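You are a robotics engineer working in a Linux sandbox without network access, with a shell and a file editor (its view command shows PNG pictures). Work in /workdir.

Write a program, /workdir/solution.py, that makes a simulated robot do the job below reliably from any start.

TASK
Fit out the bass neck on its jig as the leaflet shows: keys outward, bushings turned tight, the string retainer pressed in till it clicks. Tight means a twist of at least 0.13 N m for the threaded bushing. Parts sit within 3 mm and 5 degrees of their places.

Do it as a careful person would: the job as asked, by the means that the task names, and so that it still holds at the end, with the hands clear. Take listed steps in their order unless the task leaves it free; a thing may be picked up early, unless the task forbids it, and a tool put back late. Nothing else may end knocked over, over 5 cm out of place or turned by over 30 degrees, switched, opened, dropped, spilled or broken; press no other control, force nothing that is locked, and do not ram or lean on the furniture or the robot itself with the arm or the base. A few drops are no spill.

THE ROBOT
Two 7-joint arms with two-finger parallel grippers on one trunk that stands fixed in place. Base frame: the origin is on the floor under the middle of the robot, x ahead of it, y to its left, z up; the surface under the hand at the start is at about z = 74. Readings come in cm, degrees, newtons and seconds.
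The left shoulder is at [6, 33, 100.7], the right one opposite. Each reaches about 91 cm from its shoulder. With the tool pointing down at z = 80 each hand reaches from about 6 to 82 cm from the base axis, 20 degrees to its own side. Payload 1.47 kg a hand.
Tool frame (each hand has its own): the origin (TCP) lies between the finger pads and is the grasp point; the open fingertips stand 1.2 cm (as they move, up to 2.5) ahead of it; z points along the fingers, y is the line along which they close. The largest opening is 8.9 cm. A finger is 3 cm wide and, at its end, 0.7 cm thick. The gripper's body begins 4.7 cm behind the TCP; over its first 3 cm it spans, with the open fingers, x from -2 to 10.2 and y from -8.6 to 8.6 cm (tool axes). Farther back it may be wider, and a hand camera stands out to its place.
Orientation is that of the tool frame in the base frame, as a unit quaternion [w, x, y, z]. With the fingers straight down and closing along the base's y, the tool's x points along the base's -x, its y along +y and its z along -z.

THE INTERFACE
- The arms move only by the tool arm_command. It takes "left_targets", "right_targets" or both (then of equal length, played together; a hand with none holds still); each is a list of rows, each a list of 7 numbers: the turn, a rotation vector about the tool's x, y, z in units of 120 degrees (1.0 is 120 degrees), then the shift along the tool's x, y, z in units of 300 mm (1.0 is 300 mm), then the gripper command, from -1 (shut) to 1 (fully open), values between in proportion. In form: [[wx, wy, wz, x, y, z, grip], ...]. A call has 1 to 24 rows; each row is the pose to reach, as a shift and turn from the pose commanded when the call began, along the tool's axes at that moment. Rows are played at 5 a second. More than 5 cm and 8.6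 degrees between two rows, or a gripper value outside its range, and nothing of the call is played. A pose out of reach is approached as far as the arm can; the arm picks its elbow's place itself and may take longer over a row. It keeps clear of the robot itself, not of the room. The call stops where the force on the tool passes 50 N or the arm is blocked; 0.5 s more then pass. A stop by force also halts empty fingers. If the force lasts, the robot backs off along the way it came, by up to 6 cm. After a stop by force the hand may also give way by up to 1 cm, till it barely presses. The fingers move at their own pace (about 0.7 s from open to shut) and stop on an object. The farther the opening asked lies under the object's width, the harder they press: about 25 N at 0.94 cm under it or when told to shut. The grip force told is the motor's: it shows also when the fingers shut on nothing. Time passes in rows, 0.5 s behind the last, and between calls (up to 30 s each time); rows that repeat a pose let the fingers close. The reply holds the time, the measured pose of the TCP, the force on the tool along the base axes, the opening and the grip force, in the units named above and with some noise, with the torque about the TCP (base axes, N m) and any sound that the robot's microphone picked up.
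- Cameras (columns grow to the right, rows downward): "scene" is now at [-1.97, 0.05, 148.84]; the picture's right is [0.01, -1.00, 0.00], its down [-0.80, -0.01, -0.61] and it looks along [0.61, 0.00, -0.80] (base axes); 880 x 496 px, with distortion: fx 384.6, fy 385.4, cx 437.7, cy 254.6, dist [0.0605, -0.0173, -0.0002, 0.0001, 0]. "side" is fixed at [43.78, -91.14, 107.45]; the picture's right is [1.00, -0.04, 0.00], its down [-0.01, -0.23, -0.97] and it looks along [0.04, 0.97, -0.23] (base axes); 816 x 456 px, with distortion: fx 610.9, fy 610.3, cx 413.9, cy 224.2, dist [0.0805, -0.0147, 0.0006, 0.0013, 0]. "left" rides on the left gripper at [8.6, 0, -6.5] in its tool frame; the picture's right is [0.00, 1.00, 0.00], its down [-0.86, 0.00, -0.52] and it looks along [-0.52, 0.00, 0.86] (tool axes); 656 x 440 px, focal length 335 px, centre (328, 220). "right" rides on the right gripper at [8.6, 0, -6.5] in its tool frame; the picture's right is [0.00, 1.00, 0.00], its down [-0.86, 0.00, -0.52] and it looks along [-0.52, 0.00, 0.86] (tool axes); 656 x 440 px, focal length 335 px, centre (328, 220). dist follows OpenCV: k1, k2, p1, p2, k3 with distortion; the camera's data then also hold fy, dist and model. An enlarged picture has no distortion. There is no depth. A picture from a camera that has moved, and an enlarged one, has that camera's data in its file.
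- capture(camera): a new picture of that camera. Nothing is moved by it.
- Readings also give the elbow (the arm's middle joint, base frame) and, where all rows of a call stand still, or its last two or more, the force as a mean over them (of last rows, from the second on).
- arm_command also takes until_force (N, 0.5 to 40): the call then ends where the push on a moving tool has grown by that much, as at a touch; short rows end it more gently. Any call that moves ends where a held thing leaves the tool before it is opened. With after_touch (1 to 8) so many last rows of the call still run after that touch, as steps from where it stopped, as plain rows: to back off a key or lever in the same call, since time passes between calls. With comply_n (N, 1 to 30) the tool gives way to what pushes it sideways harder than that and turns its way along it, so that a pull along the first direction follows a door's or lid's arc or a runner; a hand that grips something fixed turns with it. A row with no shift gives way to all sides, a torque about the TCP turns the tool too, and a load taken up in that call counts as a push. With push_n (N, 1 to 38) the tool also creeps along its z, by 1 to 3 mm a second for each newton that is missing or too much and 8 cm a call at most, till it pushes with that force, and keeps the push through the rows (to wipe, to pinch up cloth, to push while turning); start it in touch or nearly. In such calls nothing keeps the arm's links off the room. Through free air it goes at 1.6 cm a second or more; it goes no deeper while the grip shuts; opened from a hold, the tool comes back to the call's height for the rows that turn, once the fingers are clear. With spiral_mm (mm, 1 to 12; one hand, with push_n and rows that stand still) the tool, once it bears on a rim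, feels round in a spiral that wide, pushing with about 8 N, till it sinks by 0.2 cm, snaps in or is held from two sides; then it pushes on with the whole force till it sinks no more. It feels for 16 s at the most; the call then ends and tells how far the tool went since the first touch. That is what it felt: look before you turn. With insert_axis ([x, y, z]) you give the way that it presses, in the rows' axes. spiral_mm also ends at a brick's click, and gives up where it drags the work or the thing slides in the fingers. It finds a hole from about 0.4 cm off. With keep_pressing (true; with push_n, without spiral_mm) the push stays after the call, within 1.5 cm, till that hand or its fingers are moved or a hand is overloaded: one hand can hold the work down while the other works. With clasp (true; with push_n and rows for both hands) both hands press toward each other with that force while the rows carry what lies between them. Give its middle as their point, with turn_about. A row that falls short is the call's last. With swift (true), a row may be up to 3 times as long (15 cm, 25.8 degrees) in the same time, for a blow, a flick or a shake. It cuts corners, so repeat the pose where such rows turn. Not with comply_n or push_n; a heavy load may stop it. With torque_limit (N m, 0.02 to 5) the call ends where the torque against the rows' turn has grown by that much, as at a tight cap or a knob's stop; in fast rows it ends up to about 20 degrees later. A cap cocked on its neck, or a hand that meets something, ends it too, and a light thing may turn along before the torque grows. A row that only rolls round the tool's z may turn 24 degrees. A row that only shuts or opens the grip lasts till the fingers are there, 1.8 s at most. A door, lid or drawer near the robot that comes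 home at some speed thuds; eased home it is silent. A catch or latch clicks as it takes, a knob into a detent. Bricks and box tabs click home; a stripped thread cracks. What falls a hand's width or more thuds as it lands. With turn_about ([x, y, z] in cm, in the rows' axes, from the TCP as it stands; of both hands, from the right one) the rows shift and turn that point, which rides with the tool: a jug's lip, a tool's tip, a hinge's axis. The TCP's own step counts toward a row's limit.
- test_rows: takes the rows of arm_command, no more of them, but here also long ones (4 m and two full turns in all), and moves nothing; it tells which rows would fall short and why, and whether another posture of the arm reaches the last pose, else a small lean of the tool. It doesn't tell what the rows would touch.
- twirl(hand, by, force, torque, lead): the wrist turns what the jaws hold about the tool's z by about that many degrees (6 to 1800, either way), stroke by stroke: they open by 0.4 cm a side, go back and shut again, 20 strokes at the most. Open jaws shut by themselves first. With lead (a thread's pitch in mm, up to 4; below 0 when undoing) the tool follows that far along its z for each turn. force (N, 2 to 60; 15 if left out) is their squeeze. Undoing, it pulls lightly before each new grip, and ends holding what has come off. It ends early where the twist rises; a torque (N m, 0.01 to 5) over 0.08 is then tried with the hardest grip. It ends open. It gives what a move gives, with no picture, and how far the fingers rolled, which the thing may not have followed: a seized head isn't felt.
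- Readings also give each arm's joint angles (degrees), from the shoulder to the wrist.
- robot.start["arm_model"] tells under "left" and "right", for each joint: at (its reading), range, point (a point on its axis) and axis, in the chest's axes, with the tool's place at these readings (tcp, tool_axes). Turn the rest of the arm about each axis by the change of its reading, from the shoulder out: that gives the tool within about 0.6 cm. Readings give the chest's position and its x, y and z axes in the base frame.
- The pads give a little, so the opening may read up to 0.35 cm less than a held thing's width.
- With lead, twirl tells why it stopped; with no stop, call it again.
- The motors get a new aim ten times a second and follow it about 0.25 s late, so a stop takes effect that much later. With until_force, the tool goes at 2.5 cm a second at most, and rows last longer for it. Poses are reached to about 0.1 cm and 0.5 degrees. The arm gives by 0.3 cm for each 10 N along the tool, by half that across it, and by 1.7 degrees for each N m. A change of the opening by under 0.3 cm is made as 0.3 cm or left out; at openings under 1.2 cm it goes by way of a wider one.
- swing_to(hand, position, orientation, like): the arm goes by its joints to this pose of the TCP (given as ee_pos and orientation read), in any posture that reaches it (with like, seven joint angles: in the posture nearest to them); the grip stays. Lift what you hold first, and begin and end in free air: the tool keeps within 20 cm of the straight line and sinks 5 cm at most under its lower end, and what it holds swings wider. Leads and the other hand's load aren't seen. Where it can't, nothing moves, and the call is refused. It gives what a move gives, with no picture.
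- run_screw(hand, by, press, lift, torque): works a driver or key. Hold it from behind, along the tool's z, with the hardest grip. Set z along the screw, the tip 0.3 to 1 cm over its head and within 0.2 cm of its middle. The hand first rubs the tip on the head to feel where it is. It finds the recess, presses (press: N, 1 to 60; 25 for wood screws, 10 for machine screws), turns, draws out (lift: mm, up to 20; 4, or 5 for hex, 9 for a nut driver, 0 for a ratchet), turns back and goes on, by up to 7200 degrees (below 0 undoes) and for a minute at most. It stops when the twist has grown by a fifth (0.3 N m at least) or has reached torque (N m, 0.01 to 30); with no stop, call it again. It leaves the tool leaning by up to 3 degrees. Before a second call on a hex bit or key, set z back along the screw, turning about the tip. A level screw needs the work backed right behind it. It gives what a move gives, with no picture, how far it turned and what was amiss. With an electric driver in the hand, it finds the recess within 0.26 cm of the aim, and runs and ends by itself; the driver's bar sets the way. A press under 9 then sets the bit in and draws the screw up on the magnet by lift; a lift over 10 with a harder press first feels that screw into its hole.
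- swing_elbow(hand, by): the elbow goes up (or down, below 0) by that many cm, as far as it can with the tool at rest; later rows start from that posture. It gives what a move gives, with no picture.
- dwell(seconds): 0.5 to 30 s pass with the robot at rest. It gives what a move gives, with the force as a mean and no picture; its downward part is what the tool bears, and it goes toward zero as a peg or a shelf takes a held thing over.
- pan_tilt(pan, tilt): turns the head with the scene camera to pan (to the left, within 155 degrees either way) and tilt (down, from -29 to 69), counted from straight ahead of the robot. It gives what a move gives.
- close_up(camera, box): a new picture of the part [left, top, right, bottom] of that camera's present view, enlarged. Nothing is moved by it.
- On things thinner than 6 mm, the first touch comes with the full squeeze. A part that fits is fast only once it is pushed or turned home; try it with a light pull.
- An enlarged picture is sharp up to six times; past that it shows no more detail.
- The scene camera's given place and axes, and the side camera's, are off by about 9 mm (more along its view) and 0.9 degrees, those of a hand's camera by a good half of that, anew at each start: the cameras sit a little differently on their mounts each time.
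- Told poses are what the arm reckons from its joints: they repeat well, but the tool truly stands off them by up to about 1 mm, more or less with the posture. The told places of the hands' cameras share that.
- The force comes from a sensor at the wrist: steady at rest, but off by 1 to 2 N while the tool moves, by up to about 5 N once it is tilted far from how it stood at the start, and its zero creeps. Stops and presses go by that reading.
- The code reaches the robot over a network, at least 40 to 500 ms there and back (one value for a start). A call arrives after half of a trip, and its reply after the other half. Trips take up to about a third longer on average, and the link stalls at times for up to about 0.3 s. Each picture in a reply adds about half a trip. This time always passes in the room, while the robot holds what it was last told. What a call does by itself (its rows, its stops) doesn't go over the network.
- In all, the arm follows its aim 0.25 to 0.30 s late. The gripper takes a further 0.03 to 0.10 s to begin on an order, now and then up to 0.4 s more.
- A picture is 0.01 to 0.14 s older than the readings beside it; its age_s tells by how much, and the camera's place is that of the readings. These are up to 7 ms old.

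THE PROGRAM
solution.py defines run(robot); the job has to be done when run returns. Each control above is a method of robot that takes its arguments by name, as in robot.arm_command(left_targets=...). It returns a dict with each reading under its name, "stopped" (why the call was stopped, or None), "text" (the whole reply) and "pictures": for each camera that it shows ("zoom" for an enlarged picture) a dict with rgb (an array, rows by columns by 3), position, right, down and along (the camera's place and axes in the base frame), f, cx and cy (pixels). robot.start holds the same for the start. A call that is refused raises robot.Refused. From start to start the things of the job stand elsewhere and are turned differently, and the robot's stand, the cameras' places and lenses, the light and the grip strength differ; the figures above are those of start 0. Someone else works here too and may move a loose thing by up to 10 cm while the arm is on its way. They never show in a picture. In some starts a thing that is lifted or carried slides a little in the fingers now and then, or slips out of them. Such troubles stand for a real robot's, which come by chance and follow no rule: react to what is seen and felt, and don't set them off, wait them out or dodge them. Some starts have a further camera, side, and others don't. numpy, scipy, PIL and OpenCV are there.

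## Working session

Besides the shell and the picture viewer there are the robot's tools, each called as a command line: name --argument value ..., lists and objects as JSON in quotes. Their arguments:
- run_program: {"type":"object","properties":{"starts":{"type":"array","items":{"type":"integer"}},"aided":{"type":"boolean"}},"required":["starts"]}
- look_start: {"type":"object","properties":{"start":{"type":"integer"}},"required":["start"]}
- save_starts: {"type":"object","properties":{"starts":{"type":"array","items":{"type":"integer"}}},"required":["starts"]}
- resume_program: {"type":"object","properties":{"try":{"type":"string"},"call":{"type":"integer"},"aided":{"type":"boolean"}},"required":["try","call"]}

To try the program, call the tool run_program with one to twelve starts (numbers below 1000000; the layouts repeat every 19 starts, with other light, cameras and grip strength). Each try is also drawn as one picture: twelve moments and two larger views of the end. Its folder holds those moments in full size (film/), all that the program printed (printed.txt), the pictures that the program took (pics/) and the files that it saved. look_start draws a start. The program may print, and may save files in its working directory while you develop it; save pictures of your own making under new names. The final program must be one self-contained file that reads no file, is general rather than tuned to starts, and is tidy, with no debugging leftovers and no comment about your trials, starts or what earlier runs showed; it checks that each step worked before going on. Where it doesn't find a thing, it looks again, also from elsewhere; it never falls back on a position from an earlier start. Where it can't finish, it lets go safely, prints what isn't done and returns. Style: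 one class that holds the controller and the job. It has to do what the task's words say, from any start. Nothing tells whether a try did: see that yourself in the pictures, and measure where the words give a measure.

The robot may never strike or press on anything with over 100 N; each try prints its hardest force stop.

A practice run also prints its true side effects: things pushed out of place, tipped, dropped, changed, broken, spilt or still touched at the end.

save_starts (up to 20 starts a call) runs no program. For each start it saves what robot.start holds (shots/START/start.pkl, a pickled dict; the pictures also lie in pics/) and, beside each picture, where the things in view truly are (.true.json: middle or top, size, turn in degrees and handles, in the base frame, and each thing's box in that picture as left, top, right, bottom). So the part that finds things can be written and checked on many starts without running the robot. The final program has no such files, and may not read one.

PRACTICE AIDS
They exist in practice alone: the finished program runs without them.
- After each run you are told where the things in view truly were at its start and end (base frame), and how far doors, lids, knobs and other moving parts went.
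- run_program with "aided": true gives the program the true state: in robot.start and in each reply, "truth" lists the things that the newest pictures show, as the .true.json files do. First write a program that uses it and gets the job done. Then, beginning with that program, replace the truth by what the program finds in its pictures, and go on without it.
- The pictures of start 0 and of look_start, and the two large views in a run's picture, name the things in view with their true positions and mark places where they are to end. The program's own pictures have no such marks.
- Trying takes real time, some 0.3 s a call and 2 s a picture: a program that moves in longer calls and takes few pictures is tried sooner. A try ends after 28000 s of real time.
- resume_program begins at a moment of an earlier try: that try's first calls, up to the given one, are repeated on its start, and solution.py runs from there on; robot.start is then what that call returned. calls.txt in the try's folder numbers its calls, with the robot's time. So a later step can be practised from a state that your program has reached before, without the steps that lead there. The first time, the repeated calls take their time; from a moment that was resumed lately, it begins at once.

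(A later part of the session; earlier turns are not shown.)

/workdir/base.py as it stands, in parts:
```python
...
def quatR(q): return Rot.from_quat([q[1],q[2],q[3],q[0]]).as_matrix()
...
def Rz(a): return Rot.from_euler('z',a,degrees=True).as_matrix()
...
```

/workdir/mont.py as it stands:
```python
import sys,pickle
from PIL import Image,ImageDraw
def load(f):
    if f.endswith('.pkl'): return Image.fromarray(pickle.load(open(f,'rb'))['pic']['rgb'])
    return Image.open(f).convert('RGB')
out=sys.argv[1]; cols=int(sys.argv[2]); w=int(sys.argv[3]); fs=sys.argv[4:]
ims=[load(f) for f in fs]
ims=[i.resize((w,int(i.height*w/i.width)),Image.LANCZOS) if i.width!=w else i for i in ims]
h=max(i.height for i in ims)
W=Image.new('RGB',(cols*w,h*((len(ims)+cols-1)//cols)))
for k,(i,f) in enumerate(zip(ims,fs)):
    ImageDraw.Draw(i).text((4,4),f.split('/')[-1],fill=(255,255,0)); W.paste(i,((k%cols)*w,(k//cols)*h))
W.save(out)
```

```bash
cd /workdir/runs/004_start0; cut -c1-190 printed.txt | grep -v '^$' | awk 'NR<=44 || /74\.\]/' | sed 's/move //; s/ w 8.87 F \[[^]]*\]//' | cut -c1-150; python3 ../../mont.py ../../pics/m1.png 4 400 L*.pkl; python3 ../../mont.py ../../pics/m2.png 4 400 N*.pkl M*.pkl G*.pkl
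```

```text
right [ 45. -35. 100.] -> [44.92, -35.0, 99.98] [0.0, -0.003, 1.0, 0.001] [72.1, -40.1, -59.6, 126.2, -34.3, 79.1, -153.3] None [] 0.4s
left [57. 14. 87.] -> [56.97, 13.95, 87.0] [0.0, 0.0, 1.0, 0.0] [34.8, 20.7, -15.8, 107.5, 6.9, 52.7, -164.2] None [] 0.6s
left [57. 14. 87.] -> [57.0, 14.01, 86.96] [-0.001, -0.499, 0.867, 0.0] [43.1, 22.0, -25.2, 107.3, 11.6, 53.3, -107.6] None [] 0.8s
left [57. 14. 87.] -> [57.05, 14.02, 87.03] [-0.001, 0.867, -0.498, -0.001] [51.7, 24.0, -35.1, 106.9, 16.5, 54.3, -50.5] None [] 0.7s
left [57. 14. 87.] -> [56.99, 14.01, 87.03] [0.001, 1.0, -0.002, 0.0] [60.0, 26.9, -44.9, 106.8, 22.9, 55.6, 4.7] None [] 0.7s
left [57. 14. 87.] -> [57.0, 14.0, 86.99] [0.002, 0.865, 0.501, 0.001] [69.3, 32.6, -56.9, 106.4, 32.1, 58.4, 59.2] None [] 0.8s
left [57. 14. 87.] -> [56.99, 13.98, 86.98] [0.0, 0.502, 0.865, 0.001] [75.3, 40.1, -66.4, 105.0, 41.2, 63.4, 113.4] None [] 0.8s
left [52. 10. 84.] -> [51.98, 10.0, 84.01] [-0.001, 0.866, 0.501, 0.0] [78.2, 30.2, -56.6, 114.9, 32.0, 52.2, 64.7] None [] 0.8s
left [50. 14. 84.] -> [50.0, 13.97, 84.01] [0.001, 1.0, 0.002, 0.001] [71.3, 18.2, -49.5, 124.1, 19.5, 45.4, 9.5] None [] 0.9s
left [52. 20. 95.] -> [52.1, 20.05, 94.99] [-0.001, 1.0, 0.001, -0.001] [73.7, 5.4, -59.5, 116.4, 5.3, 61.0, 11.8] None [] 0.5s
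left [57. 20. 84.] -> [56.95, 19.93, 84.0] [-0.001, -0.705, 0.71, 0.001] [48.2, 24.0, -36.6, 113.0, 18.8, 49.0, -89.0] None [] 1.0s
left [62. 20. 90.] -> [62.02, 20.02, 89.97] [0.001, -0.261, 0.965, 0.001] [36.9, 26.0, -28.4, 97.1, 13.7, 60.3, -145.5] None [] 0.8s
left [64. 14. 84.] -> [63.99, 13.92, 84.01] [-0.002, 0.0, 1.0, -0.001] [32.7, 36.0, -18.4, 89.9, 13.0, 56.3, -169.7] None [] 0.6s
left [70.  8. 86.] -> [69.94, 8.05, 86.1] [0.003, 0.001, 1.0, 0.0] [31.1, 52.2, -18.2, 58.7, 15.1, 70.8, -165.3] None [] 0.4s
left [69. 12. 86.] -> [68.97, 11.99, 85.99] [0.0, -0.707, 0.707, -0.001] [38.6, 49.4, -33.0, 68.7, 26.4, 69.0, -84.4] None [] 1.0s
left [69.  4. 86.] -> [69.04, 4.0, 86.0] [0.001, -0.707, 0.707, -0.001] [38.9, 57.2, -29.7, 53.0, 25.6, 75.0, -75.4] None [] 0.5s
left [64.  8. 88.] -> [64.06, 8.08, 87.98] [0.0, 0.996, -0.086, -0.003] [55.4, 46.5, -48.2, 78.7, 35.1, 70.5, -5.5] None [] 0.9s
left [69.  2. 86.] -> [68.85, 1.91, 85.99] [0.001, 0.708, 0.706, -0.002] [46.0, 66.5, -53.0, 45.6, 47.8, 83.4, 100.8] None [] 1.2s
left [69. -4. 86.] -> [68.99, -1.2, 86.0] [0.001, 0.708, 0.706, 0.002] [36.2, 75.4, -49.7, 20.3, 47.5, 91.0, 110.8] None [] 0.4s
left [44.7  5.8 84. ] -> [44.7, 5.76, 84.06] [-0.001, 0.708, 0.706, -0.002] [97.6, 25.3, -65.5, 124.4, 31.2, 49.1, 102.5] None [] 0.9s
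left [44.7  5.8 84. ] -> [44.7, 5.9, 83.98] [-0.001, 1.0, 0.003, 0.0] [82.2, 16.3, -48.4, 125.7, 17.2, 44.7, 22.9] None [] 1.1s
left [38.   5.8 84. ] -> [37.96, 5.77, 84.03] [-0.001, 1.0, -0.001, 0.0] [91.0, 3.3, -50.5, 137.4, 3.7, 40.6, 37.6] None [] 0.5s
left [44.7  5.8 84. ] -> [44.73, 5.79, 84.03] [-0.001, 0.707, -0.707, 0.001] [75.7, 14.5, -41.5, 125.9, 13.8, 43.9, -64.9] None [] 0.9s
left [44.7  5.8 84. ] -> [44.73, 5.83, 83.99] [0.0, -0.174, 0.985, -0.001] [63.4, 12.5, -28.9, 126.0, 8.8, 43.3, -131.4] None [] 0.8s
left [52.  8. 84.] -> [51.96, 8.02, 83.97] [-0.001, -0.174, 0.985, 0.0] [57.1, 22.1, -30.7, 114.1, 15.1, 47.7, -142.0] None [] 0.5s
left [ 50.  30. 100.] -> [49.94, 29.93, 100.01] [0.0, -0.173, 0.985, -0.002] [50.7, -9.6, -44.0, 118.8, -7.0, 68.2, -150.4] None [] 0.7s
right [57.  4. 88.] -> [57.27, 3.95, 88.07] [-0.001, 0.003, 1.0, 0.001] [175.2, -57.1, -112.9, 77.4, -52.0, 78.4, -118.0] None [] 0.9s
right [57. -8. 90.] -> [56.98, -7.93, 90.03] [0.003, 0.001, 1.0, -0.003] [151.5, -50.0, -104.3, 95.8, -50.5, 75.5, -123.1] None [] 0.5s
right [ 58. -25.  87.] -> [58.01, -25.03, 86.91] [-0.001, -0.001, 1.0, 0.003] [125.5, -49.4, -101.3, 108.3, -52.2, 69.7, -137.5] None [] 0.6s
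right [ 57. -25.  87.] -> [57.49, -25.0, 86.92] [0.001, -0.42, 0.907, 0.003] [127.0, -91.2, -73.5, 106.9, -86.1, 106.0, -175.4] None [] 0.7s
right [ 55. -25.  87.] -> [57.49, -25.0, 86.9] [-0.002, -0.419, 0.908, -0.001] [127.3, -90.9, -73.6, 106.7, -86.1, 106.2, -175.1] None [] 0.3s
right [ 57. -25.  87.] -> [57.03, -25.08, 87.03] [0.0, 0.706, 0.708, 0.001] [125.5, -87.9, -75.5, 108.1, -83.3, 103.0, -35.5] None [] 1.2s
right [ 69. -30.  87.] -> [69.0, -29.93, 86.97] [0.0, 0.706, 0.708, 0.0] [139.1, -85.0, -78.9, 76.6, -87.6, 101.9, -53.7] None [] 0.5s
right [ 69. -20.  87.] -> [69.02, -20.02, 86.99] [-0.002, 0.708, 0.706, -0.001] [150.8, -84.3, -79.7, 71.8, -87.5, 101.5, -46.4] None [] 0.5s
right [ 69. -10.  87.] -> [69.0, -10.0, 87.08] [0.0, 0.708, 0.707, 0.001] [165.6, -82.4, -82.5, 61.1, -86.9, 100.0, -42.5] None [] 0.5s
right [ 69. -10.  87.] -> [68.99, -9.97, 86.98] [0.0, 0.755, -0.656, 0.001] [165.7, -81.9, -83.5, 60.9, -86.2, 99.6, 129.4] None [] 1.5s
right [ 69. -10.  87.] -> [69.0, -10.07, 86.96] [0.0, -0.705, 0.709, -0.001] [165.5, -81.7, -83.8, 61.0, -85.8, 99.4, 137.6] None [] 0.7s
right [ 69. -25.  87.] -> [69.02, -24.96, 87.03] [-0.001, 0.709, -0.705, -0.001] [144.5, -83.6, -80.6, 74.9, -86.1, 100.7, 129.9] None [] 0.5s
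right [ 70. -25.  89.] -> [69.97, -25.17, 88.87] [0.0, -0.154, 0.988, 0.003] [175.4, -39.7, -163.2, 75.1, -11.1, 66.8, 175.2] None [] 0.9s
right [70. -8. 89.] -> [69.94, -24.86, 88.82] [-0.001, -0.153, 0.988, 0.004] [175.5, -39.8, -163.0, 75.0, -11.3, 66.8, 175.6] None [] 0.3s
right [ 48.6 -16.7  82. ] -> [69.02, -24.73, 88.58] [0.001, -0.153, 0.988, 0.008] [174.5, -37.9, -162.3, 78.8, -10.9, 64.9, 175.7] None [] 0.3s
right [ 48.6 -16.7  82. ] -> [48.59, -16.64, 82.02] [0.001, -0.704, 0.71, 0.001] [147.1, -18.2, -125.6, 129.9, -22.4, 41.5, 127.7] None [] 0.9s
right [ 48.6 -16.7  82. ] -> [48.6, -16.65, 82.0] [-0.001, 1.0, 0.001, -0.001] [133.2, -29.8, -110.1, 128.3, -38.8, 47.8, 48.7] None [] 0.9s
right [ 48.6 -16.7  82. ] -> [48.6, -16.72, 82.01] [0.002, 0.706, 0.708, 0.001] [126.7, -46.1, -99.7, 126.5, -55.9, 59.4, -30.4] None [] 0.9s
right [ 47. -12.  74.] -> [47.04, -12.0, 76.0] [0.001, 0.706, 0.708, -0.001] [140.3, -49.9, -110.7, 125.5, -62.8, 53.7, -21.1] stopped in row 10 (righ
right [ 47. -12.  74.] -> [47.03, -12.02, 76.59] [-0.002, 0.708, 0.706, -0.003] w 7.08 F [-0.5, 0.1, 0.7] [139.7, -49.5, -109.8, 125.4, -61.5, 54.3, -
right [ 47. -12.  74.] -> [47.09, -12.06, 77.0] [0.001, 0.706, 0.708, -0.001] w 5.28 F [-0.3, -0.3, 0.5] [139.4, -48.8, -109.2, 125.6, -61.3, 54.5, -2
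right [ 47. -12.  74.] -> [47.01, -12.0, 77.19] [-0.002, 0.709, 0.705, 0.001] w 3.6 F [-0.6, -0.3, 0.5] [138.9, -48.7, -108.8, 125.8, -60.8, 54.2, -21
right [ 47. -12.  74.] -> [46.96, -12.0, 77.28] [0.001, 0.708, 0.707, 0.001] w 2.2 F [-0.8, -0.1, -0.4] [138.9, -48.4, -108.8, 126.0, -60.8, 54.1, -21
right [ 47. -12.  74.] -> [47.04, -12.05, 76.5] [-0.001, 0.708, 0.706, 0.001] w 1.07 F [-0.5, -0.5, -0.2] [139.8, -49.0, -110.1, 125.7, -61.8, 53.5, -
right [ 47. -12.  74.] -> [47.03, -12.08, 76.41] [0.0, 0.707, 0.707, 0.001] w 0.0 F [-0.6, -0.2, 0.9] [139.8, -49.0, -110.3, 125.8, -61.9, 53.4, -21.4
```

View /workdir/pics/m1.png

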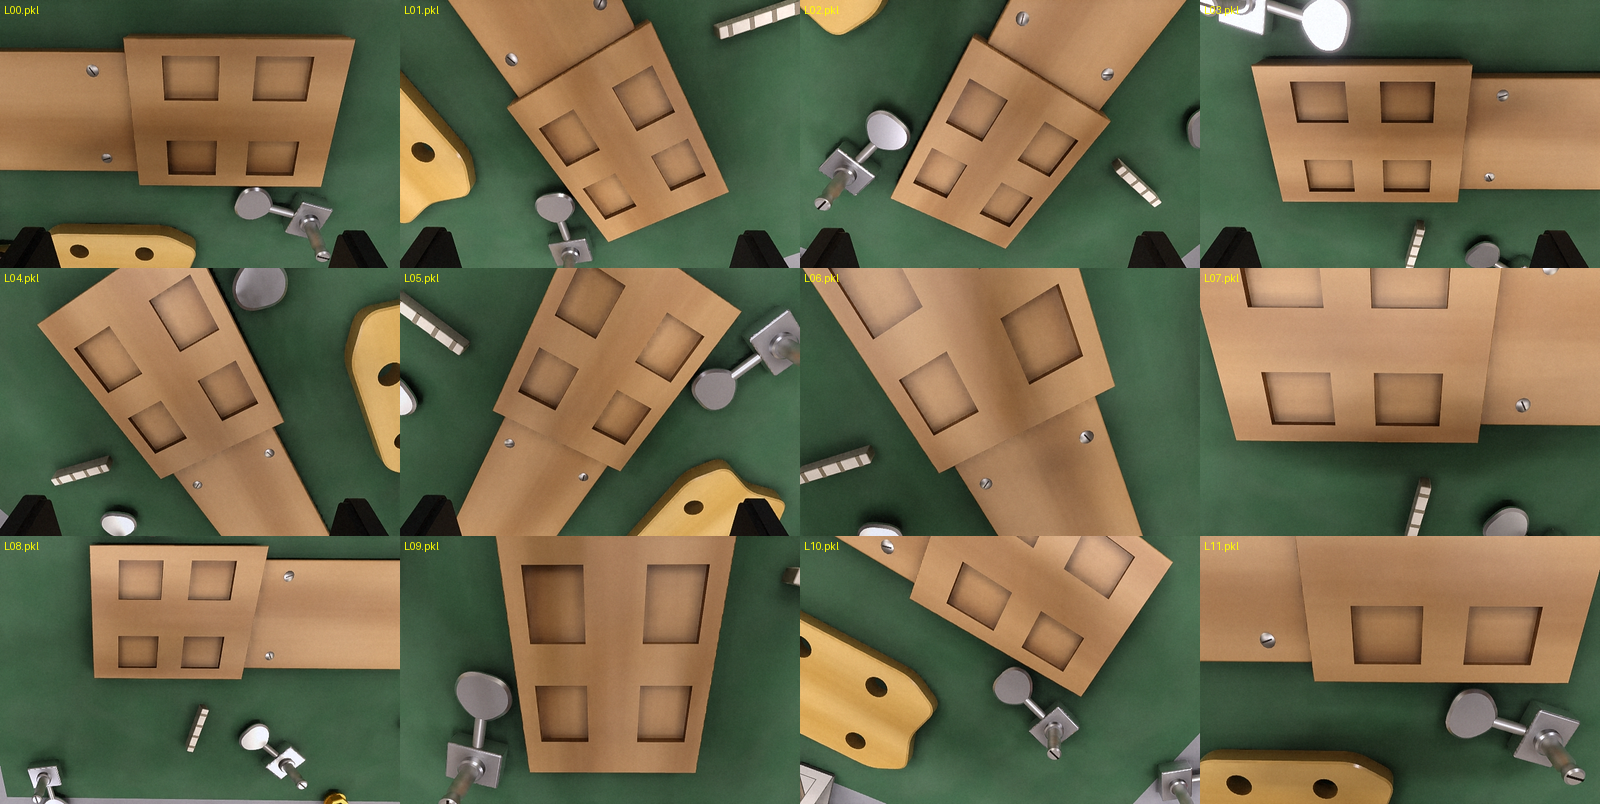

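View /workdir/pics/m2.png

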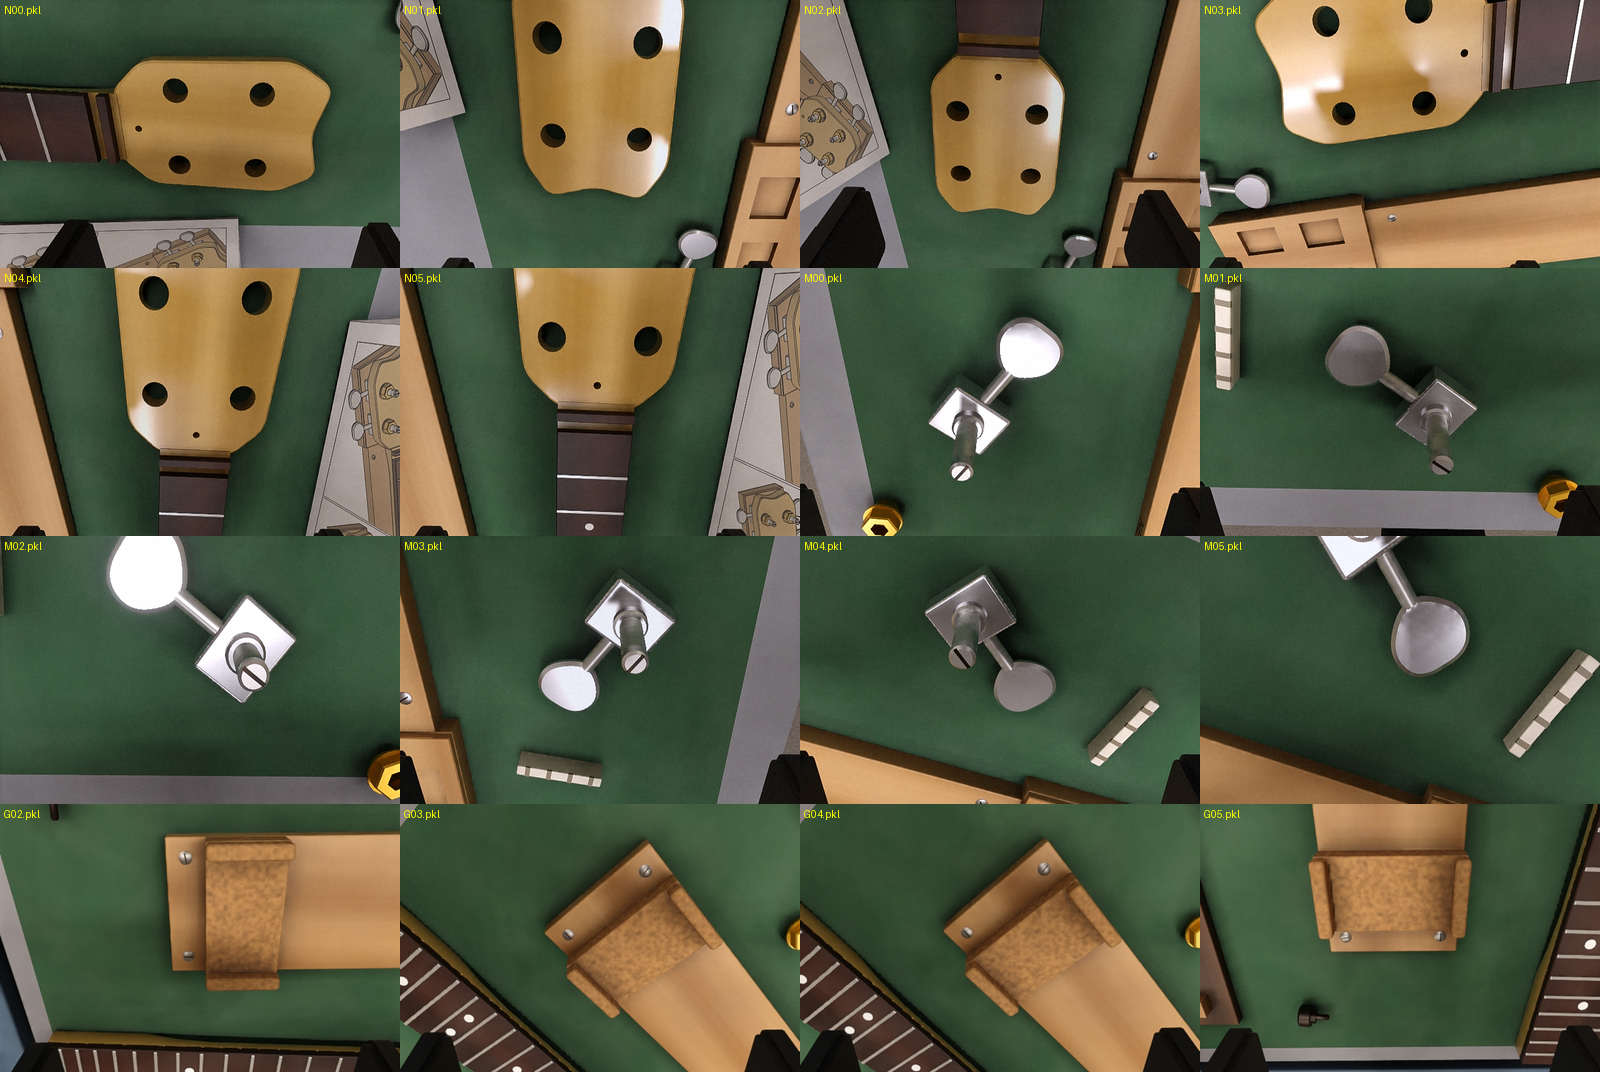

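```bash
cd /workdir; cat > chk.py <<'EOF'
import pickle,glob,numpy as np
from base import *
np.set_printoptions(precision=3,suppress=True,linewidth=200)
for f in sorted(glob.glob('runs/004_start0/[LF]0[0-6].pkl')):
    d=pickle.load(open(f,'rb')); h=d['cam']; pic=d['pic']; st=d['st']
    p=np.array(st[h+'_ee_pos']); R=quatR(st[h+'_orientation'])
    A=np.c_[pic['right'],pic['down'],pic['along']]
    print(f[-7:],R.T@(pic['position']-p),(R.T@A).T.ravel(),pic['f'],pic['cx'],pic['cy'],pic['rgb'].shape,d['box'] and np.round(d['box']))
print(pic['position'].tolist(),pic['right'].tolist())
for s in range(0,19,3):
    st=pickle.load(open(f'shots/{s}/start.pkl','rb'))
    for h in ('left','right'):
        pic=st['pictures'][h]
        p=np.array(st[h+'_ee_pos']); R=quatR(st[h+'_orientation'])
        A=np.c_[pic['right'],pic['down'],pic['along']]
        print(s,h,R.T@(pic['position']-p),(R.T@A).T.ravel(),pic['f'],pic['cx'],pic['cy'],pic['rgb'].shape,st[h+'_joint angles'])
    print('   ',{k:v for k,v in st['pictures']['scene'].items() if k in('f','cx','cy','dist')},st['pictures']['scene']['rgb'].shape)
EOF
python3 chk.py
```

```text
F00.pkl [ 8.57  -0.056 -6.49 ] [ 0.002  1.    -0.001 -0.856  0.001 -0.517 -0.517  0.002  0.856] 334.6 328.0 220.0 (440, 656, 3) None
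F01.pkl [ 8.599 -0.062 -6.478] [ 0.002  1.    -0.002 -0.856  0.    -0.518 -0.518  0.003  0.856] 334.6 328.0 220.0 (440, 656, 3) None
F02.pkl [ 8.579 -0.053 -6.458] [ 0.001  1.    -0.002 -0.856  0.    -0.518 -0.518  0.002  0.856] 334.6 328.0 220.0 (440, 656, 3) None
F03.pkl [ 8.65   0.042 -6.448] [ 0.003  1.     0.    -0.857  0.003 -0.516 -0.516  0.001  0.857] 334.6 328.0 220.0 (440, 656, 3) None
F04.pkl [ 8.642  0.049 -6.474] [ 0.001  1.    -0.001 -0.857  0.001 -0.514 -0.514  0.001  0.857] 334.6 328.0 220.0 (440, 656, 3) None
F05.pkl [ 8.706 -0.055 -6.458] [ 0.     1.    -0.    -0.856 -0.    -0.518 -0.518  0.     0.856] 334.6 328.0 220.0 (440, 656, 3) None
F06.pkl [ 8.692 -0.013 -6.464] [ 0.002  1.     0.002 -0.855  0.003 -0.519 -0.519 -0.     0.855] 334.6 328.0 220.0 (440, 656, 3) None
L00.pkl [ 8.77 -0.01 -6.39] [ 0.003  1.     0.001 -0.856  0.003 -0.517 -0.517  0.     0.856] 535.4 328.0 273.6 (440, 656, 3) [124.  50. 534. 325.]
L01.pkl [ 8.702  0.115 -6.405] [ 0.002  1.     0.001 -0.856  0.002 -0.516 -0.516  0.     0.856] 535.4 329.6 273.6 (440, 656, 3) [123.  50. 533. 325.]
L02.pkl [ 8.582  0.137 -6.414] [ 0.001  1.     0.    -0.857  0.001 -0.516 -0.516  0.     0.857] 535.4 326.4 275.2 (440, 656, 3) [124.  49. 534. 324.]
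L03.pkl [ 8.5    0.019 -6.38 ] [ 0.001  1.    -0.001 -0.856  0.001 -0.517 -0.517  0.002  0.856] 535.4 329.6 273.6 (440, 656, 3) [123.  49. 533. 324.]
L04.pkl [ 8.571 -0.14  -6.393] [ 0.002  1.    -0.002 -0.856  0.001 -0.518 -0.518  0.003  0.856] 535.4 329.6 273.6 (440, 656, 3) [122.  49. 532. 324.]
L05.pkl [ 8.663 -0.122 -6.392] [ 0.003  1.     0.001 -0.856  0.003 -0.517 -0.517  0.001  0.856] 535.4 329.6 273.6 (440, 656, 3) [123.  50. 533. 325.]
L06.pkl [ 8.562 -0.097 -6.421] [ 0.002  1.    -0.    -0.856  0.002 -0.517 -0.517  0.002  0.856] 535.4 240.0 352.0 (440, 656, 3) [179.   0. 589. 275.]
[56.17, 17.46, 90.44] [0.8681, -0.4964, -0.0013]
0 left [ 8.75   0.017 -6.37 ] [ 0.001  1.     0.001 -0.856  0.001 -0.517 -0.517 -0.     0.856] 334.6 328.0 220.0 (440, 656, 3) [39.2, -16.9, -14.7, 120.2, -4.4, 76.2, -153.8]
0 right [ 8.66  -0.055 -6.45 ] [ 0.001  1.     0.002 -0.855  0.001 -0.518 -0.518 -0.001  0.855] 334.6 328.0 220.0 (440, 656, 3) [79.3, -33.2, -45.1, 119.0, -22.9, 86.1, -139.3]
    {'f': 384.6, 'cx': 437.7, 'cy': 254.6, 'dist': array([ 0.06 , -0.017, -0.   ,  0.   ,  0.   ])} (496, 880, 3)
3 left [ 8.79 -0.04 -6.39] [-0.     1.     0.001 -0.855  0.    -0.518 -0.518 -0.001  0.855] 334.6 328.0 220.0 (440, 656, 3) [40.1, -13.0, -13.6, 117.1, -3.1, 75.5, -152.3]
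3 right [ 8.67  -0.038 -6.48 ] [-0.001  1.    -0.    -0.855 -0.001 -0.519 -0.518 -0.     0.855] 334.6 328.0 220.0 (440, 656, 3) [73.9, -43.9, -41.0, 124.3, -27.1, 91.5, -139.1]
    {'f': 315.2, 'cx': 437.7, 'cy': 254.6, 'dist': array([ 0.06 , -0.017, -0.   ,  0.   ,  0.   ])} (496, 880, 3)
6 left [ 8.54  -0.093 -6.42 ] [-0.001  1.     0.001 -0.857  0.    -0.516 -0.516 -0.001  0.857] 334.6 328.0 220.0 (440, 656, 3) [39.1, -16.6, -14.4, 117.6, -4.1, 78.6, -153.8]
6 right [ 8.57  -0.003 -6.46 ] [-0.001  1.     0.001 -0.857  0.    -0.515 -0.515 -0.001  0.857] 334.6 328.0 220.0 (440, 656, 3) [83.4, -17.0, -50.1, 116.0, -13.4, 75.5, -142.1]
    {'f': 340.2, 'cx': 437.7, 'cy': 254.6, 'dist': array([ 0.06 , -0.017, -0.   ,  0.   ,  0.   ])} (496, 880, 3)
9 left [ 8.737  0.097 -6.408] [ 0.001  1.    -0.002 -0.857 -0.    -0.515 -0.515  0.002  0.857] 334.6 328.0 220.0 (440, 656, 3) [60.7, -20.5, -21.5, 118.2, -7.4, 81.0, -138.4]
9 right [ 8.67   0.024 -6.5  ] [-0.001  1.    -0.002 -0.856 -0.002 -0.516 -0.516  0.001  0.856] 334.6 328.0 220.0 (440, 656, 3) [82.8, -22.9, -50.3, 121.0, -18.1, 74.8, -140.3]
    {'f': 322.9, 'cx': 437.7, 'cy': 254.6, 'dist': array([ 0.06 , -0.017, -0.   ,  0.   ,  0.   ])} (496, 880, 3)
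12 left [ 8.766 -0.018 -6.395] [ 0.001  1.    -0.    -0.856  0.001 -0.517 -0.517  0.001  0.856] 334.6 328.0 220.0 (440, 656, 3) [40.0, -14.0, -14.0, 117.5, -3.3, 76.3, -152.9]
12 right [ 8.67  -0.037 -6.48 ] [ 0.     1.    -0.001 -0.856 -0.    -0.516 -0.516  0.001  0.856] 334.6 328.0 220.0 (440, 656, 3) [104.0, -46.5, -69.4, 117.3, -42.9, 84.9, -132.5]
    {'f': 412.3, 'cx': 437.7, 'cy': 254.6, 'dist': array([ 0.06 , -0.017, -0.   ,  0.   ,  0.   ])} (496, 880, 3)
15 left [ 8.73  -0.083 -6.43 ] [-0.001  1.    -0.001 -0.855 -0.002 -0.519 -0.519  0.     0.855] 334.6 328.0 220.0 (440, 656, 3) [27.5, -5.6, 2.3, 109.0, 0.2, 76.7, -150.2]
15 right [ 8.637 -0.05  -6.497] [-0.001  1.     0.    -0.855 -0.001 -0.519 -0.519 -0.001  0.855] 334.6 328.0 220.0 (440, 656, 3) [78.1, -37.3, -42.7, 117.3, -24.4, 91.7, -139.0]
    {'f': 356.1, 'cx': 437.7, 'cy': 254.6, 'dist': array([ 0.06 , -0.017, -0.   ,  0.   ,  0.   ])} (496, 880, 3)
18 left [ 8.803 -0.07  -6.383] [ 0.     1.     0.    -0.855  0.    -0.518 -0.518 -0.     0.855] 334.6 328.0 220.0 (440, 656, 3) [60.9, -23.1, -22.1, 116.9, -8.5, 84.9, -138.7]
18 right [ 8.623 -0.037 -6.473] [ 0.     1.     0.001 -0.856  0.    -0.518 -0.518 -0.001  0.856] 334.6 328.0 220.0 (440, 656, 3) [72.6, -44.3, -41.3, 126.8, -27.3, 89.5, -139.4]
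    {'f': 400.2, 'cx': 437.7, 'cy': 254.6, 'dist': array([ 0.06 , -0.017, -0.   ,  0.   ,  0.   ])} (496, 880, 3)
```

```bash
cd /workdir; cat > off.py <<'EOF'
"""offline measuring tools"""
import pickle,glob,numpy as np,cv2
from scipy.spatial.transform import Rotation as Rot
from base import quatR,Rz
np.set_printoptions(precision=3,suppress=True,linewidth=200)
MOUNT=np.array([8.63,0,-6.48])
def ld(f,use_ee=False):
    d=pickle.load(open(f,'rb')); pic=d['pic']; h=d['cam']
    A=np.c_[pic['right'],pic['down'],pic['along']]; U,_,V=np.linalg.svd(A); A=U@V
    v=dict(rgb=pic['rgb'],C=np.array(pic['position']),A=A,f=pic['f'],cx=pic['cx'],cy=pic['cy'],h=h,name=f.split('/')[-1][:-4],st=d['st'])
    if use_ee:
        v['C']=np.array(d['st'][h+'_ee_pos'])+quatR(d['st'][h+'_orientation'])@MOUNT
    v['img']=cv2.GaussianBlur(np.sqrt(pic['rgb'].astype(np.float32)),(0,0),1.0)
    return v
def corr(v,m):
    w=dict(v); w['C']=v['C']+v['A']@m[:3]; w['A']=v['A']@Rot.from_rotvec(m[3:6],degrees=True).as_matrix()
    if len(m)>6: w['f']=v['f']*(1+m[6])
    return w
PP=-0.5
def proj(v,P):
    q=(P-v['C'])@v['A']; return v['f']*q[...,:2]/q[...,2:]+[v['cx']+PP,v['cy']+PP]
def rect(v,o,yaw,x0,x1,y0,y1,z,res):
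    X,Y=np.meshgrid(np.arange(x0,x1,res),np.arange(y1,y0,-res))
    P=np.stack([X,Y,0*X+z],-1)@Rz(yaw).T+o
    uv=proj(v,P).astype(np.float32)
    im=cv2.remap(v['rgb'],uv[...,0],uv[...,1],cv2.INTER_LINEAR)
    return im
def grid(im,x0,x1,y0,y1,res,step=1):
    im=im.copy()
    for x in np.arange(np.ceil(x0),x1,step):
        c=int(round((x-x0)/res)); im[::4,c:c+1]=(0,255,255); cv2.putText(im,'%g'%x,(c+2,12),0,.4,(255,255,0))
    for y in np.arange(np.ceil(y0),y1,step):
        r=int(round((y1-y)/res)); im[r:r+1,::4]=(0,255,255); cv2.putText(im,'%g'%y,(2,r-2),0,.4,(255,255,0))
    return im
def save(f,im): cv2.imwrite(f,im[...,::-1])
def seg(a,b,n):
    a,b=np.array(a,float),np.array(b,float); t=((np.arange(n)+1)/(n+1))[:,None]
    return np.c_[a+(b-a)*t,np.tile((b-a)/np.linalg.norm(b-a),(n,1))]
def poly(pts,z,n,closed=True):
    pts=[(*p,z) for p in pts]; return np.vstack([seg(a,b,n) for a,b in zip(pts,pts[1:]+(pts[:1] if closed else []))])
def box(cx,cy,a,b,z,n): return poly([(cx-a/2,cy-b/2),(cx+a/2,cy-b/2),(cx+a/2,cy+b/2),(cx-a/2,cy+b/2)],z,n)
def circ(cx,cy,r,z,n):
    t=np.arange(n)*2*np.pi/n; return np.c_[cx+r*np.cos(t),cy+r*np.sin(t),0*t+z,-np.sin(t),np.cos(t),0*t]
def place(E,o,yaw,tx=0,ty=0):
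    R=Rz(yaw)@Rot.from_rotvec([tx,ty,0],degrees=True).as_matrix(); return np.c_[E[:,:3]@R.T+o,E[:,3:6]@R.T]
def find(v,E,rad):
    uv=proj(v,E[:,:3]); t=proj(v,E[:,:3]+.01*E[:,3:6])-uv; t/=np.linalg.norm(t,axis=1,keepdims=True)+1e-12
    n=np.c_[-t[:,1],t[:,0]]; s=np.arange(-rad-1,rad+2.)
    G=uv[:,None,None]+n[:,None,None]*s[None,:,None,None]+t[:,None,None]*np.array([-2,0,2.])[None,None,:,None]
    H,W=v['img'].shape[:2]
    ok=(G[...,0].min((1,2))>1)&(G[...,0].max((1,2))<W-2)&(G[...,1].min((1,2))>1)&(G[...,1].max((1,2))<H-2)
    G=G.astype(np.float32).reshape(len(E),-1,2)
    pr=cv2.remap(v['img'],G[...,0],G[...,1],cv2.INTER_LINEAR).reshape(len(E),len(s),3,3).mean(2)
    g=np.linalg.norm(np.gradient(pr,axis=1),axis=2)
    sc=g[:,1:-1]*((g[:,1:-1]>=g[:,:-2])&(g[:,1:-1]>=g[:,2:]))*np.exp(-.5*(s[1:-1]/(.7*rad))**2)
    k=sc.argmax(1)+1; i=np.arange(len(E)); a,b,c=g[i,k-1],g[i,k],g[i,k+1]
    d=s[k]+np.clip(.5*(a-c)/(a-2*b+c-1e-9),-1,1)
    ok&=(sc.max(1)>0)&(b>.15)
    return uv+n*d[:,None],n,ok
def fit(views,model,P,free,rads=(20,12,8,5,4,3,3),prior={},quiet=False):
    """model(P,view)->(view, edges, ok)"""
    P=dict(P)
    for rad in rads:
        obs=[]
        for v in views:
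            w,E,vis=model(P,v); q,n,ok=find(w,E,rad); obs.append((q,n,ok&vis))
        def res(P):
            out=[]
            for v,(q,n,ok) in zip(views,obs):
                w,E,_=model(P,v); out.append(((proj(w,E[:,:3])-q)*n).sum(1)[ok])
            return out
        r=np.concatenate(res(P))
        J=np.array([(np.concatenate(res({**P,k:P[k]+1e-4}))-r)/1e-4 for k in free]).T
        L=np.array([1/prior.get(k,(0,100))[1] for k in free]); e=np.array([P[k]-prior.get(k,(P[k],))[0] for k in free])
        dx=np.zeros(len(free))
        for it in range(6):
            w=1/(1+((r+J@dx)/max(.7,rad/4))**2)
            Hh=J.T@(J*w[:,None])+np.diag(L**2)
            dx=-np.linalg.solve(Hh,J.T@(w*r)+L**2*e)
        for k,d in zip(free,dx): P[k]+=d
    rs=res(P)
    if not quiet:
        print('med',np.array([np.median(np.abs(x)) if len(x) else 0 for x in rs]),'n',[len(x) for x in rs])
        print(' '.join('%s=%.3f'%(k,P[k]) for k in free))
    return P
def show(views,model,P,f,cols=3,w=520):
    ims=[]
    for v in views:
        wv,E,vis=model(P,v); im=v['rgb'].copy()
        for p in proj(wv,E[vis,:3]):
            if abs(p).max()<5000: cv2.circle(im,(int(p[0]*16),int(p[1]*16)),14,(255,0,0),-1,cv2.LINE_AA,4)
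        ims.append(cv2.resize(im,(w,int(w*440/656)),interpolation=cv2.INTER_AREA))
    while len(ims)%cols: ims.append(0*ims[0])
    save(f,np.vstack([np.hstack(ims[i:i+cols]) for i in range(0,len(ims),cols)]))
MK=['m0','m1','m2','m3','m4','m5','mf']
def cam(P,v): return corr(v,np.array([P.get(v['h'][0]+k,0) for k in MK]))
EOF
cat > t1.py <<'EOF'
from off import *
V=[ld(f) for f in sorted(glob.glob('runs/004_start0/L*.pkl'))]
o=np.array([57,14,74.])
a=[grid(rect(V[i],o,-90,-8,10,-6,6,1.4,.025),-8,10,-6,6,.025) for i in (0,3)]
save('pics/m1.png',np.hstack(a))
EOF
python3 t1.py
```

```text
(no output)
```

View /workdir/pics/m1.png

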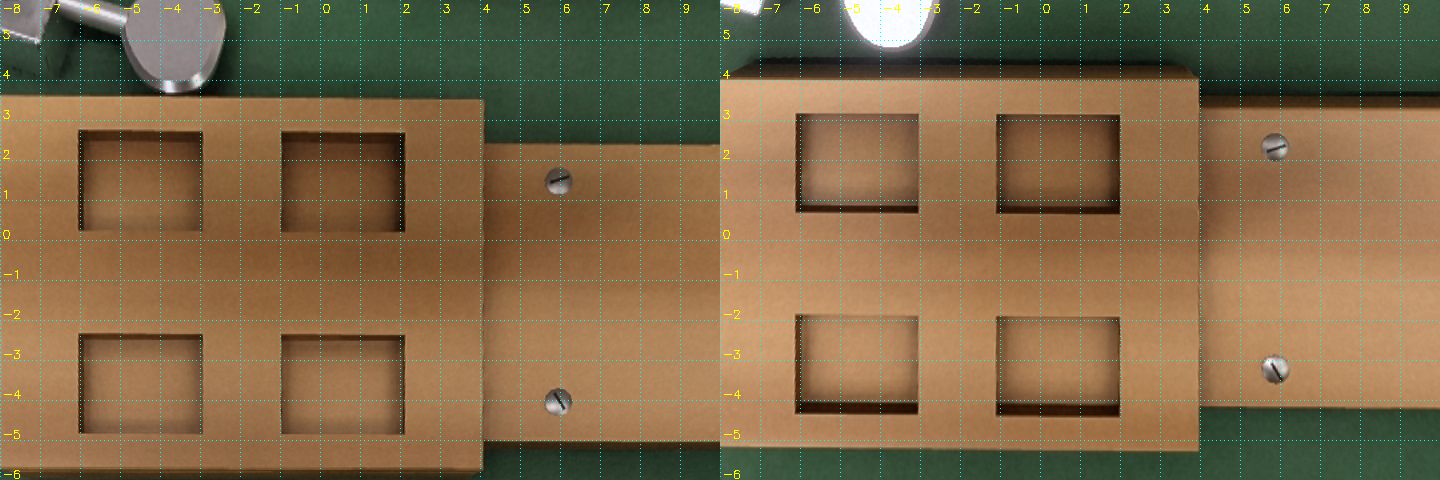

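```bash
cd /workdir; cat > t2.py <<'EOF'
from off import *
import sys
def plate(P,v):
    w=cam(P,v)
    E=[box(sx*P['px']/2,sy*P['py']/2,P['a'],P['b'],P['h'],6) for sx in(-1,1) for sy in (-1,1)]
    E.append(box((P['x0']+P['x1'])/2,0,P['x1']-P['x0'],P['w'],P['h'],14))
    E=place(np.vstack(E),[P['x']+P.get(v['name']+'x',0),P['y']+P.get(v['name']+'y',0),74+P.get(v['name']+'z',0)],P['yaw']+P.get(v['name']+'r',0))
    return w,E,np.ones(len(E),bool)
if __name__=='__main__':
  for ee in (True,False):
    V=[ld(f,ee) for f in sorted(glob.glob('runs/004_start0/L*.pkl'))]
    P=dict(px=5,py=5,a=3.06,b=2.46,h=1.4,x0=-6,x1=6,w=9.2,x=56.2,y=16.05,yaw=-90.2,**{'l'+k:0 for k in MK})
    P['lm1']=.2
    P=fit(V,plate,P,['x','y','yaw']+['l'+k for k in MK[:6]],rads=(25,20,15,10,6))
    P=fit(V,plate,P,['x','y','yaw','px','py','a','b','x0','x1','w']+['l'+k for k in MK[:6]],rads=(10,6,4,3,3))
    pickle.dump(P,open('pl.pkl','wb'))
    P=fit(V,plate,P,['x','y','yaw','px','py','a','b','x0','x1','w']+['l'+k for k in MK],rads=(4,3,3))
  P=pickle.load(open('pl.pkl','rb'))
  for v in V:
    Q=dict(P); ks=[v['name']+k for k in 'xyzr']
    for k in ks: Q[k]=0
    fit([v],plate,Q,ks,rads=(4,3,3))
EOF
python3 t2.py
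```

```text
med [0.313 0.185 0.171 0.182 0.278 0.407 0.372 0.791 0.302 0.392 0.313 0.368] n [150, 150, 152, 152, 142, 134, 95, 105, 151, 136, 104, 77]
x=56.293 y=16.024 yaw=-90.028 lm0=0.313 lm1=0.205 lm2=0.341 lm3=0.193 lm4=-0.677 lm5=-0.384
med [0.199 0.13  0.144 0.095 0.219 0.302 0.175 0.588 0.246 0.213 0.163 0.17 ] n [150, 150, 152, 152, 142, 135, 94, 105, 151, 136, 104, 77]
x=56.293 y=16.024 yaw=-90.032 px=5.008 py=5.007 a=3.079 b=2.481 x0=-5.988 x1=5.984 w=9.185 lm0=0.313 lm1=0.209 lm2=0.344 lm3=0.206 lm4=-0.674 lm5=-0.388
med [0.197 0.13  0.142 0.086 0.224 0.303 0.182 0.602 0.242 0.205 0.164 0.164] n [150, 150, 152, 152, 142, 135, 94, 105, 151, 136, 104, 77]
x=56.293 y=16.024 yaw=-90.031 px=5.008 py=5.007 a=3.079 b=2.482 x0=-5.988 x1=5.984 w=9.185 lm0=0.312 lm1=0.210 lm2=0.334 lm3=0.211 lm4=-0.673 lm5=-0.388 lmf=0.001
med [0.289 0.266 0.133 0.185 0.464 0.237 0.363 0.389 0.325 0.443 0.332 0.397] n [150, 150, 152, 152, 142, 134, 95, 105, 151, 136, 104, 77]
x=56.158 y=16.008 yaw=-89.975 lm0=0.296 lm1=0.274 lm2=0.284 lm3=0.256 lm4=-0.627 lm5=-0.427
med [0.101 0.233 0.134 0.19  0.434 0.078 0.144 0.253 0.151 0.188 0.116 0.125] n [150, 150, 152, 152, 142, 135, 94, 105, 151, 136, 104, 77]
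x=56.158 y=16.006 yaw=-89.973 px=5.004 py=5.001 a=3.077 b=2.478 x0=-5.981 x1=5.979 w=9.176 lm0=0.294 lm1=0.267 lm2=0.299 lm3=0.251 lm4=-0.621 lm5=-0.428
med [0.103 0.223 0.135 0.196 0.432 0.08  0.138 0.258 0.147 0.186 0.111 0.116] n [150, 150, 152, 152, 142, 135, 94, 105, 151, 136, 104, 77]
x=56.158 y=16.006 yaw=-89.972 px=5.004 py=5.001 a=3.077 b=2.478 x0=-5.981 x1=5.978 w=9.176 lm0=0.294 lm1=0.269 lm2=0.291 lm3=0.255 lm4=-0.620 lm5=-0.429 lmf=0.000
med [0.091] n [150]
L00x=0.005 L00y=-0.001 L00z=-0.000 L00r=0.019
med [0.114] n [150]
L01x=0.006 L01y=0.003 L01z=0.013 L01r=-0.011
med [0.131] n [152]
L02x=-0.000 L02y=-0.003 L02z=0.003 L02r=-0.003
med [0.111] n [152]
L03x=-0.006 L03y=-0.004 L03z=-0.020 L03r=0.007
med [0.134] n [142]
L04x=-0.003 L04y=0.026 L04z=0.017 L04r=-0.021
med [0.076] n [135]
L05x=0.003 L05y=0.001 L05z=0.001 L05r=0.026
med [0.069] n [94]
L06x=-0.001 L06y=0.006 L06z=0.010 L06r=-0.022
med [0.083] n [105]
L07x=-0.007 L07y=-0.005 L07z=0.011 L07r=-0.018
med [0.113] n [151]
L08x=0.006 L08y=-0.006 L08z=0.013 L08r=0.003
med [0.088] n [136]
L09x=-0.003 L09y=-0.004 L09z=-0.013 L09r=-0.004
med [0.06] n [104]
L10x=0.008 L10y=-0.001 L10z=-0.001 L10r=0.011
med [0.081] n [77]
L11x=0.005 L11y=0.006 L11z=-0.031 L11r=0.016
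```

```bash
cd /workdir; cat > t3.py <<'EOF'
from off import *
P=pickle.load(open('pl.pkl','rb'))
L=lambda n: cam(P,ld(f'runs/004_start0/{n}.pkl'))
o=np.array([69.8,8,74.])
a=[grid(rect(L(n),o,-92,-7,12,-5,5,z,.025),-7,12,-5,5,.025) for n,z in (('N00',1.4),('N02',1.4),('N05',2.0),('N03',2.0))]
o=np.array([44.7,5.8,74.])
b=[grid(rect(L(n),o,143,-4.75,4.75,-4,4,z,.025),-4.75,4.75,-4,4,.025) for n,z in (('M00',1.2),('M02',1.2),('M04',1.2),('M03',4.8))]
save('pics/m1.png',np.vstack([np.hstack(a[:2]),np.hstack(a[2:]),np.hstack(b)]))
EOF
python3 t3.py
```

```text
(no output)
```

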